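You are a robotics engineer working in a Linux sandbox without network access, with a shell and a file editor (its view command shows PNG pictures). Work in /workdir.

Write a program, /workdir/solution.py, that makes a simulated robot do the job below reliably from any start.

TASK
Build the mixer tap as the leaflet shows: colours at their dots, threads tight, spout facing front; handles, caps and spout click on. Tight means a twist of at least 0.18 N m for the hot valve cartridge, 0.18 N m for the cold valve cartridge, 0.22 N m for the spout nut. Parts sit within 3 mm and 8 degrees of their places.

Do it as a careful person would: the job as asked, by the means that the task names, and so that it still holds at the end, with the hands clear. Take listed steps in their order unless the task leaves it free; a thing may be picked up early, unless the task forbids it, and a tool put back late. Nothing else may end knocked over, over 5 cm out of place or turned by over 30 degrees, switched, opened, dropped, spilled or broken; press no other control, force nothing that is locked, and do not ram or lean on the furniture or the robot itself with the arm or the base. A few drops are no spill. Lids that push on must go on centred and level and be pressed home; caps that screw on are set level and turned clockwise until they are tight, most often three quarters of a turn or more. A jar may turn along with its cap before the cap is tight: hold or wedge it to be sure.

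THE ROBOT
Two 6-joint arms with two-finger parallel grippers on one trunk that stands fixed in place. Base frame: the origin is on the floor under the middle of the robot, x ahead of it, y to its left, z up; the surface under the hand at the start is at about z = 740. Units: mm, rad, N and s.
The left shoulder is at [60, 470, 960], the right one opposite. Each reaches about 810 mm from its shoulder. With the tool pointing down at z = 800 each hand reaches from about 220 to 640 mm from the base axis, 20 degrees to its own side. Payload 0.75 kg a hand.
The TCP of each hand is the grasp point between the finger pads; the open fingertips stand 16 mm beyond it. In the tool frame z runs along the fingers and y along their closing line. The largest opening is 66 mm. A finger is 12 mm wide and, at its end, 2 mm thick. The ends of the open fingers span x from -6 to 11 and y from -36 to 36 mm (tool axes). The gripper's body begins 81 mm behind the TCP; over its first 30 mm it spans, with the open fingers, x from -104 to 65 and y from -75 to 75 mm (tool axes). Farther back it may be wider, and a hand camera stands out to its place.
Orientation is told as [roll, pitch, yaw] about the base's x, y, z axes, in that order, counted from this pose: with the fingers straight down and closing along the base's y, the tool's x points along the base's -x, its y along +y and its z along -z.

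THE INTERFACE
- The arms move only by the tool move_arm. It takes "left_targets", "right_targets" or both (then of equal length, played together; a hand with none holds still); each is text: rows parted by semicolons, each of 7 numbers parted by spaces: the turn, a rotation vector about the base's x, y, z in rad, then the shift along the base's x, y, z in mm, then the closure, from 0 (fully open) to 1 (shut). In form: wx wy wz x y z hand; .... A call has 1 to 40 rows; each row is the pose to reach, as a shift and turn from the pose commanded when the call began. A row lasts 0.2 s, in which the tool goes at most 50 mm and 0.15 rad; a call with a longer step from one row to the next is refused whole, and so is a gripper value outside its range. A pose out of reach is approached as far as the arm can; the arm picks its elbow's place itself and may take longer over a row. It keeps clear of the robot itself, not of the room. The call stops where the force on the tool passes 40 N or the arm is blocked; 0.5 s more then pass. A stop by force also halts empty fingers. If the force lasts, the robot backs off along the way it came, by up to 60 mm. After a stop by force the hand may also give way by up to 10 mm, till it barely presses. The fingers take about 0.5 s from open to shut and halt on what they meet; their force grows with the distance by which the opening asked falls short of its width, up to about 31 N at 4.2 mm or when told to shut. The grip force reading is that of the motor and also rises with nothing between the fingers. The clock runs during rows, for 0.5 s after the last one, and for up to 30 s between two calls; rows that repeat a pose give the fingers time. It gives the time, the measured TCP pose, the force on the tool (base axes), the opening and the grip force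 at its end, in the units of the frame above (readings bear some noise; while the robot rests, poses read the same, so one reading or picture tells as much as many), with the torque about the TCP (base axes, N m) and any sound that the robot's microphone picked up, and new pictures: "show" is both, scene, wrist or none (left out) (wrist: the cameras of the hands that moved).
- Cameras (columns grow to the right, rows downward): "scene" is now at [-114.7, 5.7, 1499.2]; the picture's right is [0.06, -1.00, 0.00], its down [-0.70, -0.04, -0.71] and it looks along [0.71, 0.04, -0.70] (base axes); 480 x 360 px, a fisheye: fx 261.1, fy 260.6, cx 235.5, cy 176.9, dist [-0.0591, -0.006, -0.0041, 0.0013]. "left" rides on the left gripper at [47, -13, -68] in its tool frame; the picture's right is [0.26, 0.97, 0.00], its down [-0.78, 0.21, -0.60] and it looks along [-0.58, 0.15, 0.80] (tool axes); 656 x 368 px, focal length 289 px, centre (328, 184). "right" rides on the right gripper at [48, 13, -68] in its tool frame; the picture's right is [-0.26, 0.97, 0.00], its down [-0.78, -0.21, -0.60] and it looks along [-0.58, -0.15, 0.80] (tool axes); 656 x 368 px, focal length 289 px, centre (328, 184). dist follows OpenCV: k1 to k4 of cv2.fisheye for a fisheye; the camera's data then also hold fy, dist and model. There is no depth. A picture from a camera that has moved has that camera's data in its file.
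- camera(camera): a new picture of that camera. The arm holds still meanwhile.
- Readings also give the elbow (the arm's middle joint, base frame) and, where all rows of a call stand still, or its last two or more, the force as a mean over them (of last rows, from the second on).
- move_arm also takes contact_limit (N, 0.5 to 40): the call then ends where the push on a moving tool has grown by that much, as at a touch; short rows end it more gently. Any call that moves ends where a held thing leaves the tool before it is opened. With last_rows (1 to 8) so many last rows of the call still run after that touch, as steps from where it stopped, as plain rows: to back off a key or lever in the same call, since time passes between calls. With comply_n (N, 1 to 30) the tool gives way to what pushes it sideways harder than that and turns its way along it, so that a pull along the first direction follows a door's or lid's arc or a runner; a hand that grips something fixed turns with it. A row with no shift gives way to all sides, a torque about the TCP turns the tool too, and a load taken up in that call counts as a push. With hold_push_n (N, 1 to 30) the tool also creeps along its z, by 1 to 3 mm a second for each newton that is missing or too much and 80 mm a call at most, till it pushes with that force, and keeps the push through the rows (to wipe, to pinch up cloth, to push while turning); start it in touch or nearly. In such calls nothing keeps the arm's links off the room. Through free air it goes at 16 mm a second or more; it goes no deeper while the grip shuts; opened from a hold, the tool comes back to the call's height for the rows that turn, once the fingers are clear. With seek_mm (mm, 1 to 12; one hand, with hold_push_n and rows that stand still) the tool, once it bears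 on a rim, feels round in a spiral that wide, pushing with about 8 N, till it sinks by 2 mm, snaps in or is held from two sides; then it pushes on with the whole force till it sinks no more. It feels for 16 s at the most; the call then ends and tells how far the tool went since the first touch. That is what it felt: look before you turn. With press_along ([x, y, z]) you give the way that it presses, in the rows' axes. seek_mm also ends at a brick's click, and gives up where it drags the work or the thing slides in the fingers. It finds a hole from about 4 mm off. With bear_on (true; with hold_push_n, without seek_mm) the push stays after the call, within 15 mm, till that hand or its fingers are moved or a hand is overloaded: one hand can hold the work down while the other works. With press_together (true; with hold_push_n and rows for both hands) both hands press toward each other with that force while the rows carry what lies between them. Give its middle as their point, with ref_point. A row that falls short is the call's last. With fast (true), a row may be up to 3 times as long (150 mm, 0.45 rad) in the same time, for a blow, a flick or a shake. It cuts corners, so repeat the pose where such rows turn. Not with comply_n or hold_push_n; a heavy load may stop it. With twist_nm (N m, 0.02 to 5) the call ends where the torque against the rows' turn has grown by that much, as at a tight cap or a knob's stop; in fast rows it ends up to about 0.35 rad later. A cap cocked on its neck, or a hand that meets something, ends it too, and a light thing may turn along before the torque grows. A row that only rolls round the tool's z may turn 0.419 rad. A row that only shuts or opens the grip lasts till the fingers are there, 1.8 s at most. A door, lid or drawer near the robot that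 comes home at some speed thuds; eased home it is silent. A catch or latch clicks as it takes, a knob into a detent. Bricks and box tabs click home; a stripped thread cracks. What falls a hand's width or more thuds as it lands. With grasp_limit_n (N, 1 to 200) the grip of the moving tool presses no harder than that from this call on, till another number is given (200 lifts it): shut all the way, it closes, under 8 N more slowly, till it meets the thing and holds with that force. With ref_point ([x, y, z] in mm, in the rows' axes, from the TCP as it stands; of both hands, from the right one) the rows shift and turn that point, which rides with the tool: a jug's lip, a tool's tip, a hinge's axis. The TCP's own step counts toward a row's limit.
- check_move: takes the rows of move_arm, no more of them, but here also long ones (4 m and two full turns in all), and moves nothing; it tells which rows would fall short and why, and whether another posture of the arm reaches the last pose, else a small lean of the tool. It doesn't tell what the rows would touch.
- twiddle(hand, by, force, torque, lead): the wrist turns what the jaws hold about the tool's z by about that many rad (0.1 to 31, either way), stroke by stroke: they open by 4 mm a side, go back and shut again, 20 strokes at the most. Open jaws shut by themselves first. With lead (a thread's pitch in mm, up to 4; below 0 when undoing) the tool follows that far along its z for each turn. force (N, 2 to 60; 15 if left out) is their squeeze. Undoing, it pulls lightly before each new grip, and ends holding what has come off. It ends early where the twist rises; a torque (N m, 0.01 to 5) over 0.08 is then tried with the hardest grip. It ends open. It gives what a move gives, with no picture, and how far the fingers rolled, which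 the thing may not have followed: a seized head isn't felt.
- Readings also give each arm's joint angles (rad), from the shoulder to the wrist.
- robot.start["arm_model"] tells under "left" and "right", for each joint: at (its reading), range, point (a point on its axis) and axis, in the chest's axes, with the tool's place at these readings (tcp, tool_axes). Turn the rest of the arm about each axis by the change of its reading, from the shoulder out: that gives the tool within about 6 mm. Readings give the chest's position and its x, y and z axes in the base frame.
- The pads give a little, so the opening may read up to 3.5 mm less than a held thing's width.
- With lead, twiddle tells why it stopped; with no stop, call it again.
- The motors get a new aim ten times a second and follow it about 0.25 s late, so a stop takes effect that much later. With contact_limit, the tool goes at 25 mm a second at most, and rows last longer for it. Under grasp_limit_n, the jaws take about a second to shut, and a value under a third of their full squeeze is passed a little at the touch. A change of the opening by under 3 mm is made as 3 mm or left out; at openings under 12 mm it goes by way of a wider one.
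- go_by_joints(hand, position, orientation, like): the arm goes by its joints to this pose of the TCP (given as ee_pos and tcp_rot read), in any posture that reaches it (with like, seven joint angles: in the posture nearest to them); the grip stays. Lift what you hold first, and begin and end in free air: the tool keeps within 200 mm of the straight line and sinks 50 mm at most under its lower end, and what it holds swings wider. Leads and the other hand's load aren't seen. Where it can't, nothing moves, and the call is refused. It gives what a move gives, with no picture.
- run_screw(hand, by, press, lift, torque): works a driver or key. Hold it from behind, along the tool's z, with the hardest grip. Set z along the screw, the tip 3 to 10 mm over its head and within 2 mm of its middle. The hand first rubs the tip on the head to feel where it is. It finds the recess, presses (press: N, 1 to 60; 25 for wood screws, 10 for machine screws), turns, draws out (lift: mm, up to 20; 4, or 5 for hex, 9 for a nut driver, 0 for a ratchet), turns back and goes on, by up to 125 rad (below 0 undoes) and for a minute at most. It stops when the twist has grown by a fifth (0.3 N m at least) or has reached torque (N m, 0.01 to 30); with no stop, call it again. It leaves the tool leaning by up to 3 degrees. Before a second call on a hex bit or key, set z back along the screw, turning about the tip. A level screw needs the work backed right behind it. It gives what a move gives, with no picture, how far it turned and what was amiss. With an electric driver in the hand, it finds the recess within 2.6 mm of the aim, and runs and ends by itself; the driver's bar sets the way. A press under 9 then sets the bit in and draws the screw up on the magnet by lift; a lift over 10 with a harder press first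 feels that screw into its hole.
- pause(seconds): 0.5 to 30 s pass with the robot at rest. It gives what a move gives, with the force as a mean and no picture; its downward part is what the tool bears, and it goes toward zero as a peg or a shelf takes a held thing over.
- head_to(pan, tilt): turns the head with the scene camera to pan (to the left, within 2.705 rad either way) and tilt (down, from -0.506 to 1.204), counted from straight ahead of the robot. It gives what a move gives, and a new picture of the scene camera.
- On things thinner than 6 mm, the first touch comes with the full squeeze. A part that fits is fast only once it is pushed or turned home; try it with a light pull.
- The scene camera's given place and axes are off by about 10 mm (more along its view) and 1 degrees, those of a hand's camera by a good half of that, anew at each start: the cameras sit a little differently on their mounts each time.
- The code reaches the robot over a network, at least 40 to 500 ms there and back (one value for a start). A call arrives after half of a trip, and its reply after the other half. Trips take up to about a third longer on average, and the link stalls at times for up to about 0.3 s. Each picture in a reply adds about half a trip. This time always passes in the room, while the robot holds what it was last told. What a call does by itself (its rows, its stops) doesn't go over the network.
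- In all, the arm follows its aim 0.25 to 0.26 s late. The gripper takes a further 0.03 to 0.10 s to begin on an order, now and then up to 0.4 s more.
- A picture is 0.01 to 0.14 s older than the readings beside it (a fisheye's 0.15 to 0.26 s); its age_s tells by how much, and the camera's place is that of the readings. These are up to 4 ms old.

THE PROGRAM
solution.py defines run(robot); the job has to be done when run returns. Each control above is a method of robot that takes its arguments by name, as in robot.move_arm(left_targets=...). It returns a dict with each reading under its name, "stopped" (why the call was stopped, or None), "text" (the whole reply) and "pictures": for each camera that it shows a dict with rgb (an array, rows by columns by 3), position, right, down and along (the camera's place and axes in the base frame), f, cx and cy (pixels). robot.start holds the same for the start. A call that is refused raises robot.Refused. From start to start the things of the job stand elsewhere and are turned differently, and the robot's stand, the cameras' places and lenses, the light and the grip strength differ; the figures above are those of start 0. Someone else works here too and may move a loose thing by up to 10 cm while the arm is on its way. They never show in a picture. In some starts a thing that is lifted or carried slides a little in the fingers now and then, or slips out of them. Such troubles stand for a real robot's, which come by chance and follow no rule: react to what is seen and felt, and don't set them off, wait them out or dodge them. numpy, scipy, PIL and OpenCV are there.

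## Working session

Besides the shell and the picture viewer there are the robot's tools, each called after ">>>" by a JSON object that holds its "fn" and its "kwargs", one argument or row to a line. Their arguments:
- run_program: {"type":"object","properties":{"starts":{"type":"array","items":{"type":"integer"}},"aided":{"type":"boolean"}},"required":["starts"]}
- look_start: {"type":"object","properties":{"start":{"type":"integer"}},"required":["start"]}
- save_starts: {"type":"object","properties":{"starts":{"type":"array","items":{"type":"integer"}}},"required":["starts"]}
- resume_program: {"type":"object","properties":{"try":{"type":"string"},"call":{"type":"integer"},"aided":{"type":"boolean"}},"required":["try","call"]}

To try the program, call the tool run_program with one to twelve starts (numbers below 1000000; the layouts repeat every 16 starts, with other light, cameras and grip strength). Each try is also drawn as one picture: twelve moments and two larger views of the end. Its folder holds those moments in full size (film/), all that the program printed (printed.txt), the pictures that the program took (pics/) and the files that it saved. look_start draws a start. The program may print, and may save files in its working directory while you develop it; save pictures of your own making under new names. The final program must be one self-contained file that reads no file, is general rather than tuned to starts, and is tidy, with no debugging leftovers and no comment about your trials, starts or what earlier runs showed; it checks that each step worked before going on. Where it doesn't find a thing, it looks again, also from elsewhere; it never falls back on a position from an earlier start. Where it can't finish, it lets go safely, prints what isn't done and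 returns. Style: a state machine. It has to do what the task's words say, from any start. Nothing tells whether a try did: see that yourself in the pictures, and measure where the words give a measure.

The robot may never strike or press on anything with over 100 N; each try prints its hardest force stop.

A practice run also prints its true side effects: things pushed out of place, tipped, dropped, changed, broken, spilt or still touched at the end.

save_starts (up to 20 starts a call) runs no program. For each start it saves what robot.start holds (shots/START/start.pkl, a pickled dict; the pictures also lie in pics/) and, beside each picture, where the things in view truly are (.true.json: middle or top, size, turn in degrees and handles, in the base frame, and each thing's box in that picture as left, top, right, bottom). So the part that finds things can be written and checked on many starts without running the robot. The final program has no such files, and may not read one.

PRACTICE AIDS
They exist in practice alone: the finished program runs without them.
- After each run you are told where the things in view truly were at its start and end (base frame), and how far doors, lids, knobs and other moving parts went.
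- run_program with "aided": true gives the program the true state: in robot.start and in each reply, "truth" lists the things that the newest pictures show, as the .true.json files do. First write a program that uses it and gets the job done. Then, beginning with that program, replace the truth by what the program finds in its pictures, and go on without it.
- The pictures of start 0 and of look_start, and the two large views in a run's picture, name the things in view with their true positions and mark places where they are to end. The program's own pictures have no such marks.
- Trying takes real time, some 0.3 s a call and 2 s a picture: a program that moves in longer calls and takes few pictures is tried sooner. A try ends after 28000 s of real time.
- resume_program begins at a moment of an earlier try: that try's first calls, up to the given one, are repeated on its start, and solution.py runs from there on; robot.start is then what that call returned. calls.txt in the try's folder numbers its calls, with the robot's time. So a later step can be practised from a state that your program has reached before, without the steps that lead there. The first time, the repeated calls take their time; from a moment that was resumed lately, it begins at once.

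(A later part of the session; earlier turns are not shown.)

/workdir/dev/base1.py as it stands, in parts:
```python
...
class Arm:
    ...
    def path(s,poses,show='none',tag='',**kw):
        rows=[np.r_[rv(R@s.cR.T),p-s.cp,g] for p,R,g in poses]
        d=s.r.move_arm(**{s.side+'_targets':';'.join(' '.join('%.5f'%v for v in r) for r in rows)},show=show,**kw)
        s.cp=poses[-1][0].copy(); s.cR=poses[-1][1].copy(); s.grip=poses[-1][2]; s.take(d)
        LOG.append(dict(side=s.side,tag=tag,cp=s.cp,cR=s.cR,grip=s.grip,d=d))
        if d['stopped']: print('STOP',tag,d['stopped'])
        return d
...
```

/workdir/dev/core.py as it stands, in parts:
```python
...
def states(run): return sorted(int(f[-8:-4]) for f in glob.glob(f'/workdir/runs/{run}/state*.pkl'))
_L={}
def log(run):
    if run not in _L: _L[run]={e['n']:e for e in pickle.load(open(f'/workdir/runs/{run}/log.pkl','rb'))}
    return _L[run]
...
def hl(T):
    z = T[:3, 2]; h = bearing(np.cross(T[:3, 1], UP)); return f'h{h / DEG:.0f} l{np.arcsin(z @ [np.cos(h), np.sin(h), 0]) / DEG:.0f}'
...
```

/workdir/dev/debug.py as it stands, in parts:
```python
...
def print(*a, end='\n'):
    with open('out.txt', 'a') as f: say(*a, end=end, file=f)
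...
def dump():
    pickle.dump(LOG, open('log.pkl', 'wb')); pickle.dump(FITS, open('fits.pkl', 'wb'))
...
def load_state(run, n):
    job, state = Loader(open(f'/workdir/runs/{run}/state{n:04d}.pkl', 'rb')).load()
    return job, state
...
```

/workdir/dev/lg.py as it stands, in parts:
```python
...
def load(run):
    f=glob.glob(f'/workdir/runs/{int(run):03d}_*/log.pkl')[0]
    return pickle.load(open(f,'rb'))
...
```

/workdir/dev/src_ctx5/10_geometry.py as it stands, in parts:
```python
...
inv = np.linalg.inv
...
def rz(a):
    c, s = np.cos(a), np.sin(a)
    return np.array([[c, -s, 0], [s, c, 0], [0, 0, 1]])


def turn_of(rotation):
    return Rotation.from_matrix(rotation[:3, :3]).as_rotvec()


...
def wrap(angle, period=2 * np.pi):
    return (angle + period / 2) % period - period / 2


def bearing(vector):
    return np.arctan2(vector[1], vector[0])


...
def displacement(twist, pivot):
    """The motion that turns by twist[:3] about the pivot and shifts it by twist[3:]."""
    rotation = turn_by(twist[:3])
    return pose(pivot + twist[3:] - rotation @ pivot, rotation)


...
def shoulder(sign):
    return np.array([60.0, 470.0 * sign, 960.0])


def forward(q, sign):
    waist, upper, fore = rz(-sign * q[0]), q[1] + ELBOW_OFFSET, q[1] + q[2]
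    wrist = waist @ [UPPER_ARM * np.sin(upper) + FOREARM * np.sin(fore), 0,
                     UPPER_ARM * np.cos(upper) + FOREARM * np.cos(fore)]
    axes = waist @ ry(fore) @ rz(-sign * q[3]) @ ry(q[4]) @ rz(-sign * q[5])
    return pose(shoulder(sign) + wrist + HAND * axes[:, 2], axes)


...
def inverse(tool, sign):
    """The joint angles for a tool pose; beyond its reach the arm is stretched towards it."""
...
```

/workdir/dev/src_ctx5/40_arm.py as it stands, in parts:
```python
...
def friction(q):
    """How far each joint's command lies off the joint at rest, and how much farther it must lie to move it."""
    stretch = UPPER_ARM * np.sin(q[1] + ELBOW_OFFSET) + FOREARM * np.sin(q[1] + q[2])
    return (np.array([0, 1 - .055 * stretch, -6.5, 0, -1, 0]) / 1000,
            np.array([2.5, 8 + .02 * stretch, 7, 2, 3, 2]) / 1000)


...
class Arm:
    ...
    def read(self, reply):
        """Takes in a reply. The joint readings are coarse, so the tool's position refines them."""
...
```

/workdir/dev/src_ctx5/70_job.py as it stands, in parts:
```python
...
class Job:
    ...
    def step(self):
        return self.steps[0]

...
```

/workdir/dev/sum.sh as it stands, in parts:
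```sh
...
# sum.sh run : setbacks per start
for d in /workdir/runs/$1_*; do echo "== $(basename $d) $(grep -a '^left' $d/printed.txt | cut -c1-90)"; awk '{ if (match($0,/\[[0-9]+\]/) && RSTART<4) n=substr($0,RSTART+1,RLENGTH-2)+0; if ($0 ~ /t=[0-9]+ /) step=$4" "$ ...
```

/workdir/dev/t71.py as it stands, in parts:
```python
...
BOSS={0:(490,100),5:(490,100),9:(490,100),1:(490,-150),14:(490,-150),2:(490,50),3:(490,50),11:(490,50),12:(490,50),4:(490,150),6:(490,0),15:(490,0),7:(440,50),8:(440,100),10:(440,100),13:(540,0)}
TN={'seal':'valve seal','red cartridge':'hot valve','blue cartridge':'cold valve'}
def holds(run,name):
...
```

```bash
cd /workdir; cat > dev/t74.py <<'E'
exec(open('/workdir/dev/core.py').read())
def lags(run):
    L=log(run); S=states(run); arms=None; R=[]
    for n in sorted(L):
        if n-1 in S:
            job,st=load_state(run,n-1); arms={a.side:a for a in job.arms}
        e=L[n]
        if e['name']!='move_arm' or arms is None: continue
        side='left' if 'left_targets' in e['kw'] else 'right'; rows=np.array([[float(v) for v in r.split()] for r in e['kw'][side+'_targets'].split(';')])
        a=arms[side]; q0=a.q; T=forward(a.command,a.sign); a.command=inverse(displacement(rows[-1,:6],T[:3,3])@T,a.sign); a.read(e['d'])
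        R.append(dict(run=run,n=n,st=st,side=side,q=a.q,dq=a.q-q0,lag=wrap(a.command-a.q),F=a.force,w=a.width,cmd=a.command))
    _L.clear(); return R
if __name__=='__main__':
    R=[r for d in sorted(glob.glob('/workdir/runs/042*')) for r in lags(os.path.basename(d))]
    pickle.dump(R,open('/workdir/dev/lags.pkl','wb'))
    for r in [r for r in R if r['run'].endswith('24') and r['side']=='left' and r['st']!='screw' and abs(r['dq']).max()<.06][::3]:
        print(r['n'],r['st'][:3],r['q'].round(1),((r['lag']-friction(r['q'])[0])*1e3).round().astype(int))
E
python3 dev/t74.py | sed 's/  */ /g'; cat /tmp/p1.txt
```

```text
46 cho [ 0.5 1. 1. -0.1 1. -2.4] [ 0 14 12 -2 -8 4]
49 cho [ 0.5 1. 1. -0.1 1. -2.4] [ -1 11 8 2 -10 1]
54 ins [ 0.7 0.7 1.3 0. 1.3 -0.1] [ 2 -19 5 2 -1 6]
58 ins [ 0.7 0.7 1.3 0. 1.2 -0.1] [ 0 20 4 3 -6 1]
61 ins [ 0.7 0.7 1.3 0. 1.2 -0.1] [ 0 11 5 0 0 4]
64 ins [ 0.7 0.7 1.3 0. 1.2 -0.1] [ 0 20 5 5 -5 4]
122 cho [ 1.2 0.7 1.7 -0.7 0.7 1.8] [ 3 19 0 -7 3 7]
128 ins [ 1. 0.5 2.2 -2.1 0.7 -0.5] [ 6 -20 -10 25 -11 -23]
131 ins [ 0.9 0.5 2.2 -2.1 0.7 -0.4] [ 7 6 0 18 -14 -17]
135 ins [ 0.9 0.5 2.2 -2.1 0.8 -0.4] [ 7 3 0 17 -4 -14]
138 ins [ 0.9 0.5 2.2 -2.2 0.8 -0.4] [ 5 18 0 7 0 -1]
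143 ins [ 1. 0.5 2.2 -2. 0.7 -0.5] [ 4 1 0 15 -6 -20]
146 ins [ 1. 0.5 2.2 -2.1 0.8 -0.4] [ 3 7 0 11 -3 -9]
150 ins [ 0.9 0.5 2.2 -2.1 0.8 -0.4] [ 5 11 -2 14 -3 -12]
154 car [ 0.9 0.5 2.2 -2.1 0.7 -0.5] [ 8 15 -7 15 0 -10]
158 ins [ 1. 0.5 2.2 -2.1 0.8 -0.4] [ 2 9 3 4 -5 -3]
162 ins [ 0.9 0.5 2.2 -2.2 0.8 -0.4] [ 4 7 2 13 -5 -10]
165 ins [ 0.9 0.6 2.2 -2.2 0.8 -0.3] [ 4 11 0 12 -11 -13]
312 cho [ 0.5 0.9 1.2 0.4 0.6 -0.8] [ 0 16 10 14 -8 -14]
317 ins [ 1.1 0.7 1.6 -1.6 0.8 -0.9] [ -1 14 1 7 -7 -10]
321 ins [ 1.1 0.8 1.6 -1.6 0.8 -0.9] [ -1 16 0 5 -4 -12]
324 ins [ 1.1 0.8 1.6 -1.6 0.8 -0.9] [-1 16 0 5 -2 -8]
328 car [ 1.1 0.7 1.6 -1.6 0.8 -1. ] [ 2 15 -5 3 -1 -6]
332 ins [ 1.1 0.7 1.6 -1.6 0.8 -0.9] [ 0 15 -3 7 -5 -5]
336 ins [ 1.1 0.8 1.6 -1.6 0.8 -0.9] [ 0 16 -1 0 -4 -2]
339 ins [ 1.1 0.8 1.6 -1.7 0.8 -0.8] [ 0 14 -2 13 -4 -16]
493 cho [1.2 1. 0.9 0. 1. 0. ] [ 0 23 -4 6 -10 3]
496 cho [1.2 1. 0.9 0. 1. 0. ] [ 1 7 13 -1 -13 4]
502 ins [0.8 0.6 1.4 0. 0.9 0.1] [ 5 15 13 -3 -16 10]
505 ins [0.8 0.6 1.4 0. 0.9 0. ] [ 2 20 3 0 -6 7]
509 ins [0.8 0.7 1.4 0. 0.9 0. ] [ 3 9 13 2 -12 5]
512 ins [0.8 0.7 1.4 0. 0.9 0. ] [ 3 9 12 3 -12 5]
515 ins [0.8 0.7 1.4 0. 0.9 0. ] [ 3 25 8 -1 -10 5]
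526 cho [0.7 1.1 0.8 0.4 0.7 2.3] [ 0 27 -9 -14 13 19]
529 cho [0.7 1.1 0.8 0.4 0.7 2.3] [ 3 12 -4 -11 7 15]
535 ins [ 1. 0.6 1.6 -0.7 0.8 -1.5] [ 0 21 -7 16 8 -18]
538 ins [ 1. 0.6 1.6 -0.7 0.8 -1.5] [ 0 12 -6 14 7 -13]
541 ins [ 1. 0.6 1.6 -0.7 0.8 -1.5] [ 0 12 -7 16 8 -14]
545 ins [ 1. 0.6 1.6 -0.7 0.8 -1.5] [ 0 20 -7 17 6 -17]
548 ins [ 1. 0.6 1.6 -0.7 0.8 -1.5] [ 0 11 -7 18 5 -18]
551 ins [ 1. 0.6 1.6 -0.7 0.8 -1.5] [ -2 24 -7 23 6 -19]
556 ins [ 1. 0.6 1.6 -0.7 0.8 -1.5] [ 5 -19 8 6 -1 -4]
559 ins [ 1. 0.6 1.6 -0.7 0.8 -1.5] [ -2 12 -5 20 12 -23]
562 ins [ 1. 0.6 1.6 -0.7 0.8 -1.5] [ -2 11 -6 21 9 -24]
567 ins [ 1. 0.6 1.6 -0.7 0.8 -1.5] [ 3 -18 2 13 0 -12]
570 ins [ 1. 0.6 1.6 -0.7 0.8 -1.5] [ 0 12 -5 12 5 -15]
573 ins [ 1. 0.6 1.6 -0.7 0.8 -1.5] [ 0 11 -4 11 5 -14]
577 ins [ 1. 0.6 1.6 -0.7 0.8 -1.5] [ 0 17 -4 21 6 -24]
580 ins [ 1. 0.6 1.6 -0.7 0.8 -1.5] [ -1 11 -4 15 4 -17]
583 ins [ 1. 0.6 1.6 -0.7 0.8 -1.5] [ 0 11 -4 15 7 -17]
586 ins [ 1. 0.6 1.6 -0.7 0.8 -1.5] [ -1 17 -6 14 8 -15]
589 ins [ 1. 0.6 1.6 -0.7 0.8 -1.5] [ -1 26 -9 24 6 -22]
750 cho [1.1 0.9 1. 0. 1.2 0.3] [ 3 14 7 -1 -9 3]
753 cho [1.1 1. 1. 0.1 1.2 0.2] [ 3 11 11 -5 -12 6]
756 cho [1.1 1. 1. 0. 1.2 0.2] [ 3 10 13 3 -9 5]
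762 ins [ 0.7 0.6 1.4 0. 1.1 -0.1] [ 0 9 8 3 -12 5]
766 ins [ 0.7 0.6 1.4 0. 1.1 -0.1] [ 0 12 8 4 -7 0]
769 ins [ 0.7 0.6 1.4 0. 1.1 -0.1] [ 1 11 9 5 -7 3]
772 ins [ 0.7 0.6 1.4 0. 1.1 -0.1] [ 0 16 8 5 -15 1]
775 ins [ 0.7 0.6 1.4 0. 1.1 -0.1] [ 1 13 12 2 -15 3]
778 ins [ 0.7 0.6 1.4 0. 1.1 -0.1] [ 1 18 7 4 -6 1]
789 cho [1.1 0.5 1.8 0. 0.9 0. ] [ 2 11 3 3 -5 1]
796 ins [0.8 0.9 0.9 0.1 1.3 2.4] [ 4 11 -11 -6 9 4]
799 ins [0.8 0.9 0.9 0.1 1.3 2.4] [ 4 18 -17 -9 21 4]
805 ins [0.8 0.9 0.9 0.1 1.3 2.4] [ 0 31 -18 -3 15 0]
808 ins [0.8 0.9 0.9 0.1 1.2 2.4] [ 3 12 -17 -7 11 12]
811 ins [0.8 0.9 0.9 0.1 1.2 2.4] [ 4 11 -13 -6 11 10]
818 ins [0.8 0.9 0.9 0.1 1.2 2.4] [ 3 24 -11 -6 7 10]
821 ins [0.8 0.9 0.9 0.1 1.2 2.4] [ 3 12 -15 -7 10 11]
824 ins [0.8 0.9 0.9 0.1 1.2 2.4] [ 7 24 -13 -2 1 4]
827 ins [0.8 0.9 0.9 0.1 1.2 2.4] [ 5 41 -18 -12 25 11]
830 ins [0.8 0.9 0.9 0.1 1.2 2.4] [ 8 49 -13 -5 5 8]
837 rec [1.1 0.5 1.8 0. 0.9 0. ] [ 2 18 5 4 -11 -3]
844 cho [ 1.1 0.5 1.8 -0. 0.9 -0.3] [ 0 16 0 8 -7 -6]
847 cho [ 1.1 0.5 1.8 -0. 0.9 -0.3] [ 0 11 1 8 -5 -5]
850 cho [ 1.1 0.5 1.8 -0. 0.9 -0.3] [ 0 11 3 9 -4 -6]
857 ins [0.8 0.8 1. 0.2 1.1 2.3] [ 1 25 -5 -5 5 6]
861 ins [0.8 0.8 1.1 0.2 1.1 2.3] [ 5 27 -25 -5 21 11]
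867 ins [0.8 0.8 1.1 0.2 1.1 2.3] [ 3 29 -17 -5 19 11]
871 ins [0.8 0.8 1.1 0.2 1.1 2.3] [ 4 12 -14 -11 14 11]
874 ins [0.8 0.8 1.1 0.2 1.1 2.3] [ 4 11 -12 -8 15 11]
877 ins [0.8 0.8 1.1 0.2 1.1 2.3] [ 4 24 -11 -10 9 10]
880 ins [0.8 0.8 1.1 0.2 1. 2.3] [ 4 24 -14 -8 3 6]
883 ins [0.8 0.8 1.1 0.2 1. 2.3] [ 5 29 -12 -8 13 8]
894 cho [ 0.5 0.5 1.9 -0.1 0.9 -0.3] [ 0 14 -1 6 -6 -3]
897 cho [ 0.5 0.5 1.9 -0.1 0.9 -0.3] [ 1 11 1 8 -1 -8]
900 cho [ 0.5 0.5 1.9 -0.1 0.9 -0.3] [ 1 8 8 8 -1 -8]
906 ins [ 0.7 0.7 1.2 0. 1.5 -0.1] [ 0 12 6 5 -5 -2]
909 ins [ 0.7 0.7 1.2 0. 1.5 -0.1] [ 1 11 8 6 -10 -1]
912 ins [ 0.7 0.7 1.2 0. 1.5 -0.1] [ 0 11 10 6 -8 -1]
916 ins [ 0.7 0.7 1.2 0. 1.5 -0.1] [ 1 6 15 3 -9 4]
919 ins [ 0.7 0.7 1.2 0. 1.5 -0.1] [ 1 5 15 4 -8 3]
922 ins [ 0.7 0.7 1.2 0. 1.5 -0.1] [ 1 21 14 5 -12 3]
925 ins [ 0.7 0.7 1.2 0. 1.4 -0.1] [ 0 28 13 1 -9 0]
928 ins [ 0.7 0.7 1.2 0. 1.4 -0.1] [ -1 46 18 4 -16 0]
980 cho [ 0.5 0.3 2.5 0. 0.5 -0. ] [ 3 8 1 13 -4 -5]
983 cho [ 0.5 0.3 2.5 0. 0.5 -0. ] [ 7 0 7 13 -2 -6]
989 ins [ 0.7 0.6 1.2 0. 1.5 -0. ] [ 3 18 15 8 -11 0]
993 ins [ 0.7 0.7 1.2 0. 1.4 -0.1] [ 0 18 3 -1 -8 -1]
996 ins [ 0.7 0.7 1.2 0. 1.4 -0.1] [ 0 12 8 5 -8 3]
999 ins [ 0.7 0.7 1.2 0. 1.4 -0.1] [ 0 11 9 5 -7 3]
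1002 ins [ 0.7 0.7 1.2 0. 1.4 -0.1] [ 0 24 14 0 -8 0]
1005 ins [ 0.7 0.7 1.2 0. 1.4 -0.1] [ 0 -4 9 1 -8 0]
1016 cho [ 0.7 0.5 2.1 -0.2 0.5 1.1] [ 8 6 8 -17 -8 26]
1024 ins [ 0.9 0.8 1. 0. 1.2 -0. ] [ 0 18 8 5 -7 -5]
1027 ins [ 0.9 0.8 1. 0. 1.2 -0. ] [ 0 11 8 7 -13 -6]
1030 ins [ 0.9 0.8 1. 0. 1.2 -0. ] [ 0 18 5 7 -7 -5]
1033 ins [ 0.9 0.8 1. 0. 1.2 -0. ] [ 0 31 16 -1 5 0]
1036 ins [ 0.9 0.8 1. 0. 1.2 -0. ] [ -1 -6 12 4 -11 1]
15 blue cartridge:FAIL[557.  28.] stroke nut:6x7 blucap:5 57s
```

```bash
cd /workdir; cat > /tmp/t.py <<'E'
exec(open('/workdir/dev/core.py').read())
R=pickle.load(open('/workdir/dev/lags.pkl','rb'))
for run in sorted({r['run'] for r in R}):
  for side in ('left','right'):
    sg=1 if side=='left' else -1
    X=[r for r in R if r['run']==run and r['side']==side and r['st'] in('choose','fetch','carry','inspect','survey') ]
    out=[]
    for k in range(0,1100,150):
        E=[]
        for r in X:
            if k<=r['n']<k+150:
                sag,play=friction(r['q']); exp=r['q']+sag+play*np.sign(r['dq'])*(abs(r['dq'])>.001)
                E.append(turn_of(inv(forward(exp,sg))@forward(r['cmd'],sg))*1e3)
        if len(E)>8: out.append(str(np.median(E,0).round().astype(int).tolist()).replace(' ',''))
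    print(run[-2:],side[0],*out)
E
python3 /tmp/t.py; cat /tmp/p1.txt
```

```text
16 l [-1,5,0] [-5,6,2] [1,7,2] [-1,8,4] [-4,4,4]
16 r [2,4,3] [0,5,3] [-1,2,2]
17 l [0,4,-2]
17 r [-2,2,3] [0,0,-1] [-1,-1,2]
20 l [0,3,-1] [-6,0,-1] [0,3,-2] [1,0,-2] [0,1,-2] [4,0,-4]
20 r [5,3,-2] [0,1,-1] [0,4,3]
21 l [0,5,-1]
21 r
22 l [1,5,0] [8,7,1] [-1,-1,-2] [1,-1,1] [1,3,1]
22 r [-1,9,2] [3,7,1] [-2,5,2] [2,6,1] [-3,-3,3] [-2,6,1]
23 l [-2,2,-1] [7,3,-1]
23 r [-2,2,3]
24 l [0,-1,-1] [1,-5,-1] [-1,-6,-4] [4,-1,0] [2,-4,0]
24 r [-3,7,0] [1,1,5]
25 l [1,2,-2] [-2,8,-2] [1,2,-3] [1,5,0] [5,5,0]
25 r [3,5,1] [1,-2,1] [3,-4,-1] [2,5,3]
26 l [1,0,-1] [0,7,0] [-1,5,0] [1,4,3]
26 r [-3,-6,-3] [3,8,1] [2,4,-1] [5,0,1]
29 l [-1,6,0] [2,4,0]
29 r [1,4,1] [-1,3,2]
30 l [2,5,1] [2,-3,-1] [0,4,-3] [0,5,1] [0,1,-2]
30 r [1,7,0] [2,-1,-1] [0,2,-1] [-3,0,0] [-3,2,-2]
31 l [3,-1,0] [9,-5,1]
31 r [1,2,-1]
15 blue cartridge:FAIL[557.  28.] stroke nut:6x7 blucap:5 57s
```

```bash
cd /workdir; cat > /tmp/t.py <<'E'
exec(open('/workdir/dev/core.py').read())
R=pickle.load(open('/workdir/dev/lags.pkl','rb'))
E=[]
for r in R:
    q0=r['q']-r['dq']; sag,play=friction(r['q']); want=r['cmd']-sag-q0
    r['ok']=r['st'] in('insert','choose','fetch') and abs(r['dq']).max()<.05 and r['F'][2]<3.5 and -.005<r['lag'][1]-sag[1]<.024
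    r['want']=want; r['e']=np.where(abs(want)>play+.0008,r['dq']-(want-play*np.sign(want)),r['dq'])
for j in (3,4,5):
    X=np.array([(a['e'][j],b['e'][j],b['want'][j],b['dq'][j],b['dq'][1]) for a,b in zip(R,R[1:]) if a['ok'] and b['ok'] and b['n']-a['n']<3 and a['side']==b['side'] and not a['run'].endswith('24')])*1e3
    print(j,len(X),'mean',X[:,1].mean().round(1),'sd',X[:,1].std().round(1),'corr',np.corrcoef(X[:,0],X[:,1])[0,1].round(2))
    for lo,hi in ((-40,-15),(-15,-10),(-10,-7),(-7,-5),(-5,-3),(-3,-1),(-1,1),(1,3),(3,5),(5,7),(7,10),(10,15),(15,40)):
        s=(X[:,2]>=lo)&(X[:,2]<hi)
        if s.sum()>3: print('   ',lo,hi,s.sum(),X[s,2].mean().round(1),X[s,3].mean().round(1),X[s,3].std().round(1))
E
python3 /tmp/t.py; cat /tmp/p1.txt
```

```text
3 925 mean 0.2 sd 4.0 corr 0.54
    -40 -15 38 -21.4 -13.3 6.8
    -15 -10 35 -12.4 -4.8 5.6
    -10 -7 49 -8.2 -3.2 3.4
    -7 -5 56 -5.8 -2.5 3.3
    -5 -3 131 -3.9 -1.7 2.7
    -3 -1 44 -2.6 -0.9 2.3
    -1 1 220 -0.0 -0.0 2.0
    1 3 45 2.4 0.8 2.3
    3 5 160 3.8 1.6 2.6
    5 7 58 5.8 2.3 3.5
    7 10 33 8.3 3.8 4.1
    10 15 32 12.3 5.6 5.2
    15 40 23 24.5 17.4 11.3
4 925 mean -0.0 sd 4.5 corr 0.47
    -40 -15 28 -16.6 -9.3 5.4
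    -15 -10 150 -12.1 -6.3 4.8
    -10 -7 170 -8.5 -4.5 3.7
    -7 -5 136 -6.1 -4.1 4.1
    -5 -3 86 -4.3 -3.0 3.5
    -3 -1 15 -2.2 0.1 3.5
    -1 1 69 0.0 0.0 2.6
    1 3 15 2.0 1.5 1.8
    3 5 59 4.2 1.6 3.1
    5 7 81 5.9 2.1 3.8
    7 10 53 8.3 3.7 4.1
    10 15 41 11.6 3.7 3.8
    15 40 22 20.3 10.4 5.4
5 925 mean -0.9 sd 4.5 corr 0.63
    -40 -15 20 -22.9 -19.4 8.0
    -15 -10 18 -11.9 -8.7 7.4
    -10 -7 34 -8.2 -5.5 5.1
    -7 -5 86 -5.9 -1.9 3.4
    -5 -3 139 -4.0 -1.6 2.9
    -3 -1 23 -2.2 -0.6 2.6
    -1 1 165 -0.0 -0.3 2.1
    1 3 29 2.2 0.8 3.3
    3 5 163 3.9 0.6 2.3
    5 7 79 5.8 1.7 3.5
    7 10 62 8.1 3.4 5.3
    10 15 51 12.1 5.5 6.0
    15 40 54 21.3 12.9 9.2
15 blue cartridge:FAIL[557.  28.] stroke nut:6x7 blucap:5 57s
14 blucar:11R(87s) glarin:4R redhan:3R 150s
```

```bash
cd /workdir; cat > /tmp/t.py <<'E'
exec(open('/workdir/dev/core.py').read())
import re
R=pickle.load(open('/workdir/dev/lags.pkl','rb'))
for d in sorted(glob.glob('/workdir/runs/042*')):
    run=os.path.basename(d); X={r['n']:r for r in R if r['run']==run}; last=None; step=''
    for l in open(d+'/out.txt'):
        m=re.match(r'\[\d+\] t=\d+ INSERT (.*)',l)
        if m: step=m[1]
        m=re.match(r'\s*\[(\d+)\] (sink|press)',l)
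        if m and m[2]=='sink': last=int(m[1])
        if m and m[2]=='press' and 'cap' not in step:
            n=int(m[1]); r=X[last]; sg=1 if r['side']=='left' else -1; T=forward(r['q'],sg); rad=rz(-bearing(T[:3,3]-shoulder(sg)))
            print(run[-2:],step[:6],n,hl(T),'q2 %.1f'%r['q'][2],'N',3+3*(n-1-last),*[str((rad@X[k]['F']).round().astype(int).tolist()).replace(' ','') for k in range(last,n)], 'dq2',[int(X[k]['dq'][2]*1e3) for k in range(last+1,n)])
E
python3 /tmp/t.py; cat /tmp/p1.txt
```

```text
16 red ha 772 h48 l31 q2 1.3 N 21 [-6,2,1] [3,4,15] [7,5,15] [7,8,18] [16,8,21] [15,12,21] [19,15,18] dq2 [0, 0, 0, 3, 1, 0]
16 blue h 806 h-41 l22 q2 1.0 N 27 [2,0,5] [3,-1,11] [13,-1,15] [17,0,17] [19,-1,17] [16,1,14] [26,0,18] [22,1,20] [21,1,24] dq2 [1, 2, 1, 2, 1, 0, 0, 0]
16 spout 897 h-101 l-55 q2 0.9 N 9 [-8,2,1] [2,2,13] [14,3,12] dq2 [1, 7]
20 red ha 646 h-37 l-10 q2 1.1 N 18 [-4,0,1] [-1,1,12] [3,1,18] [8,0,20] [1,2,20] [6,2,23] dq2 [1, 0, 4, 0, 0]
20 blue h 727 h-39 l11 q2 1.0 N 24 [-2,0,2] [-1,-1,6] [11,0,16] [5,0,14] [6,0,13] [12,0,16] [15,0,19] [24,0,21] dq2 [2, 5, 0, 0, 0, 0, 0]
20 spout 824 h-112 l-62 q2 0.8 N 9 [-10,2,2] [6,-1,11] [15,1,11] dq2 [6, 0]
22 red ha 794 h-47 l17 q2 1.2 N 21 [-3,1,2] [2,-1,6] [3,-1,8] [6,0,12] [6,-1,14] [14,-1,19] [17,0,19] dq2 [0, -3, 1, 2, 0, 0]
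22 blue h 836 h42 l10 q2 1.0 N 24 [-7,1,2] [11,-1,13] [8,0,14] [7,0,12] [23,-1,19] [16,1,16] [27,0,20] [27,0,20] dq2 [8, 2, 0, 1, 1, 0, 0]
22 spout 939 h-91 l-46 q2 1.1 N 9 [-5,2,1] [9,0,13] [9,2,15] dq2 [15, 0]
24 red ha 929 h-46 l-11 q2 1.2 N 15 [0,1,2] [1,-1,10] [-2,-1,14] [-1,-1,17] [3,0,22] dq2 [0, -2, 0, 5]
24 blue h 969 h43 l17 q2 0.9 N 27 [-12,0,2] [0,0,9] [1,-1,13] [14,-1,18] [13,0,16] [10,-1,17] [12,-3,15] [19,-2,20] [17,-3,22] dq2 [2, 0, 3, 0, 4, -1, 0, 0]
24 spout 1071 h-96 l-52 q2 1.1 N 9 [-7,1,0] [4,0,12] [13,1,11] dq2 [0, 0]
25 red ha 711 h-41 l-0 q2 1.2 N 18 [-5,-1,2] [-1,0,9] [6,0,16] [6,1,17] [2,-1,17] [8,-1,16] dq2 [1, 2, 4, 0, 0]
25 blue h 838 h48 l30 q2 1.0 N 21 [2,1,3] [5,0,9] [7,-1,10] [8,0,13] [21,0,17] [23,-1,19] [29,0,18] dq2 [2, 0, 0, 0, 1, 3]
25 spout 944 h-98 l-54 q2 0.9 N 9 [-7,1,0] [10,1,13] [17,0,13] dq2 [0, 4]
26 red ha 703 h-47 l-13 q2 1.1 N 18 [-6,0,2] [-2,1,7] [-2,0,14] [-4,0,16] [5,1,21] [4,2,22] dq2 [0, 0, 4, 0, 1]
26 blue h 741 h-138 l-19 q2 1.0 N 24 [-2,0,4] [7,0,11] [9,0,13] [13,-1,15] [12,0,15] [12,0,15] [20,-1,21] [27,-1,26] dq2 [0, 0, 3, 0, 0, 0, 0]
26 spout 835 h-101 l-52 q2 1.1 N 9 [-5,0,1] [4,0,12] [16,2,9] dq2 [0, 5]
30 red ha 771 h41 l6 q2 0.8 N 18 [2,-1,5] [-6,0,7] [3,0,14] [5,0,19] [-5,1,17] [-10,0,18] dq2 [-7, 0, -2, 0, -1]
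30 blue h 805 h40 l-15 q2 1.0 N 18 [-7,0,2] [-11,0,9] [-2,-2,15] [-2,-2,19] [-4,-2,20] [-4,-3,22] dq2 [-4, 0, 0, 0, 1]
30 spout 900 h164 l-0 q2 1.0 N 15 [-8,0,2] [-8,0,7] [1,0,14] [-7,-1,14] [0,-2,21] dq2 [-4, 2, 0, 2]
15 blue cartridge:FAIL[557.  28.] stroke nut:6x7 blucap:5 57s
14 blucar:11R(87s) glarin:4R redhan:3R 150s
```

```bash
cd /workdir; grep -a "~~" runs/042_start25/out.txt | cut -c1-330 | tail -12; grep -ah "~~" runs/04[0-2]_*/out.txt | sed 's/.*~~ //; s/[0-9.]\+/N/g' | cut -c1-150 | sort | uniq -c | sort -rn | head -20; cat /tmp/p1.txt
```

```text
  [710] ~~ heard: snap
  [747] ~~ heard: snap
  [747] ~~ stopped in row 3 (right hand): the force on the tool passed its limit at 40 N (the readings are from after the stop); the commanded pose is now the measured one
  [748] ~~ heard: pop
  [784] ~~ heard: snap
  [784] ~~ stopped in row 3 (right hand): the force on the tool passed its limit at 41 N (the readings are from after the stop); the commanded pose is now the measured one
  [785] ~~ heard: pop
  [837] ~~ heard: snap
  [873] ~~ heard: snap
  [909] ~~ heard: snap
  [943] ~~ heard: snap
     37 heard: snap
     17 left hand out of reach, approached as far as the arm can: row N (row N: the arm would meet the robot's body; short by N mm and N rad)
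      8 right hand out of reach, approached as far as the arm can: row N (row N: the arm would meet the robot's body; short by N mm and N rad)
      2 stopped in row N (right hand): the force on the tool passed its limit at N N (the readings are from after the stop); the commanded pose is now the mea
      2 heard: pop
      1 stopped in row N (right hand): the held thing left the tool; the commanded pose is now the measured one
      1 stopped in row N (right hand): the arm was blocked; the commanded pose is now the measured one
15 blue cartridge:FAIL[557.  28.] stroke nut:6x7 blucap:5 57s
14 blucar:11R(87s) glarin:4R redhan:3R 150s
```

```bash
cd /workdir; grep -ah -A1 "measured seal\|measured gland" runs/04[0-2]_*/out.txt runs/039*/out.txt | grep -av "^--" | sed 's/  */ /g; s/array//g; s/valve seal//g' | paste - - | cut -c1-170; cat /tmp/p1.txt
```

```text
 measured seal (([-0. , -0.1, 0. ]), ([ 0. , -0.1, -0.5]))	 truth [('', [490.0, 176.0, 790.0], 0, 116.0)]
 measured seal (([0.2, 0. , 0. ]), ([-0.2, 0.2, -0.4]))	 truth [('', [490.0, 24.0, 790.0], 0, 31.0)]
 measured gland ring (([ 0.2, -0.5, 0. ]), ([ 0.5, -0.1, 0.3]))	 truth [('nylon gland ring', [491.0, 100.0, 801.0], 0, -5.0)]
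 measured seal (([-0.3, 0.1, 0. ]), ([-0.2, -0.5, -0.7]))	 truth [('', [601.0, -165.0, 743.0], 0, 35.0), ('', [490.0, -74.0, 790.0], 0, -64.0)]
 measured seal (([-0.2, -0.2, -0. ]), ([ 0.2, 0.1, -0.7]))	 truth [('', [490.0, -226.0, 790.0], 0, 147.0), ('', [490.0, -74.0, 790.0], 0, -64.0)]
 measured seal (([0.1, 0. , 0. ]), ([ 0. , -0.1, -0.6]))	 truth [('', [490.0, 226.0, 790.0], 0, 100.0), ('', [604.0, 140.0, 743.0], 0, -167.0)]
 measured seal (([ 0.3, -0.2, 0. ]), ([ 0.5, -0.1, -0.6]))	 truth [('', [490.0, 74.0, 790.0], 0, -155.0)]
 measured gland ring (([ 0.2, -0.5, -0. ]), ([ 0.3, -0.4, 0.1]))	 truth [('nylon gland ring', [490.0, 150.0, 801.0], 0, -126.0)]
 measured seal (([0.1, 0. , 0. ]), ([ 0. , -0.3, -0.5]))	 truth [('', [490.0, 176.0, 790.0], 0, -85.0)]
 measured seal (([ 0. , -0.3, 0. ]), ([ 0.2, -0.1, -0.4]))	 truth [('', [490.0, 24.0, 790.0], 0, 102.0), ('', [490.0, 176.0, 790.0], 0, -85.0)]
 measured seal (([ 0.3, -0.1, -0. ]), ([-0.1, -0.2, -0.6]))	 truth [('', [490.0, 76.0, 790.0], 0, -106.0)]
 measured seal (([-0.1, 0.2, 0. ]), ([ 0.3, -0.1, -0.6]))	 truth [('', [490.0, -76.0, 790.0], 0, -91.0), ('', [490.0, 76.0, 790.0], 0, -106.0)]
 measured gland ring (([ 0.1, -0.2, -0. ]), ([0.4, 0.3, 0.5]))	 truth [('nylon gland ring', [490.0, 1.0, 801.0], 0, 171.0)]
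 measured seal (([-0.1, 0.2, 0. ]), ([ 0.1, 0.1, -0.9]))	 truth [('', [440.0, 126.0, 790.0], 0, 167.0), ('', [351.0, -116.0, 743.0], 0, 22.0)]
 measured seal (([-0.5, -0.2, -0. ]), ([ 0.5, 0.1, -0.7]))	 truth [('', [440.0, 126.0, 790.0], 0, 167.0), ('', [440.0, -26.0, 790.0], 0, -25.0)]
 measured seal (([ 0. , -0.2, -0. ]), ([ 0.1, -0.4, -0.3]))	 truth [('', [440.0, 176.0, 790.0], 0, 95.0), ('', [430.0, -160.0, 743.0], 0, 127.0)]
 measured seal (([ 0.2, -0.3, 0. ]), ([ 0.1, 0.1, -0.5]))	 truth [('', [440.0, 176.0, 790.0], 0, 95.0), ('', [440.0, 24.0, 790.0], 180, -105.0)]
 measured gland ring (([-0.1, -0.4, -0. ]), ([-0.4, 0.7, 0.3]))	 truth [('nylon gland ring', [440.0, 101.0, 801.0], 0, 96.0)]
 measured seal (([0.1, 0.1, 0. ]), ([ 0. , 0.1, -0.6]))	 truth [('', [490.0, 176.0, 790.0], 0, 3.0), ('', [635.0, 113.0, 743.0], 0, 175.0)]
 measured seal (([0.2, 0.1, 0. ]), ([ 0.1, 0.3, -0.4]))	 truth [('', [490.0, 24.0, 790.0], 0, 147.0)]
 measured gland ring (([ 0.1, -0.3, -0. ]), ([-0. , 0.1, 0.3]))	 truth [('nylon gland ring', [490.0, 100.0, 801.0], 0, 36.0)]
 measured seal (([ 0.1, -0.1, 0. ]), ([-0.1, -0.5, -0.8]))	 truth [('', [620.0, 137.0, 743.0], 0, -10.0), ('', [440.0, 176.0, 790.0], 0, 57.0)]
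 measured seal (([ 0.7, -0.1, 0. ]), ([ 0.2, -0.5, -0.9]))	 truth [('', [440.0, 24.0, 790.0], 0, -33.0)]
 measured gland ring (([ 0.2, -0.2, -0. ]), ([-0.3, -0.4, 0.3]))	 truth [('nylon gland ring', [440.0, 100.0, 801.0], 0, 156.0)]
 measured seal (([ 0.4, -0.3, -0. ]), ([ 0. , 0.2, -0.4]))	 truth [('', [505.0, -177.0, 743.0], 0, -157.0), ('', [540.0, 76.0, 790.0], 0, -90.0)]
 measured seal (([-1. , -0.6, 0. ]), ([1.5, 0.9, 0.3]))	INSPECT: the seal does not sit on the tap
 measured seal (([-2. , -0.2, 0. ]), ([-0.3, 1.1, 2.5]))	INSPECT: the seal does not sit on the tap
 measured seal (([-0.3, 0.1, -0. ]), ([1.2, 1.2, 0.3]))	 truth [('', [491.0, -72.0, 792.0], 7, 83.0)]
 measured seal (([-0.1, 0.1, -0. ]), ([-0.1, -0. , -0.6]))	 truth [('', [490.0, -226.0, 790.0], 0, 73.0)]
 measured gland ring (([ 0.4, -1. , 0. ]), ([-0.1, -0.5, -0.1]))	 truth [('nylon gland ring', [490.0, -150.0, 801.0], 0, 66.0)]
 measured seal (([0.4, 0. , 0. ]), ([ 0.3, 0.1, -0.4]))	 truth [('', [490.0, 76.0, 790.0], 0, 120.0), ('', [301.0, -34.0, 743.0], 0, 15.0)]
 measured seal (([-0.5, 0.6, 0. ]), ([2.2, 1.4, 0.3]))	INSPECT: the seal does not sit on the tap
 measured seal (([-0.1, -0.8, -0. ]), ([-4.4, 3.3, -0.4]))	INSPECT: the seal does not sit on the tap
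 measured seal (([ 0.1, -0. , 0. ]), ([ 0.2, -0.2, -0.8]))	 truth [('', [490.0, 126.0, 790.0], 0, -125.0), ('', [427.0, -137.0, 743.0], 0, 47.0)]
 measured seal (([ 0.5, -0.7, 0. ]), ([-0.2, -0.3, -0.5]))	 truth [('', [490.0, 126.0, 790.0], 0, -125.0), ('', [490.0, -26.0, 790.0], 0, 2.0)]
 measured gland ring (([-0.1, -0.4, -0. ]), ([0.5, 0.3, 0.5]))	 truth [('nylon gland ring', [491.0, 50.0, 801.0], 0, 67.0)]
 measured seal (([ 0. , -0.1, 0. ]), ([ 0.3, -0.3, -0.7]))	 truth [('', [289.0, 185.0, 743.0], 0, 174.0), ('', [490.0, 126.0, 790.0], 0, 33.0)]
 measured seal (([ 0.2, -0.1, -0. ]), ([ 0.2, -0.2, -0.4]))	 truth [('', [490.0, -26.0, 790.0], 0, 4.0), ('', [490.0, 126.0, 790.0], 0, 33.0)]
 measured gland ring (([-0.1, -0.2, -0. ]), ([ 0.6, -0.1, 0.6]))	 truth [('nylon gland ring', [491.0, 50.0, 801.0], 0, 176.0)]
15 blue cartridge:FAIL[557.  28.] stroke nut:6x7 blucap:5 57s
14 blucar:11R(87s) glarin:4R redhan:3R 150s
3 blucar:10R!(63s) redcar:10R(51s) 150s
```

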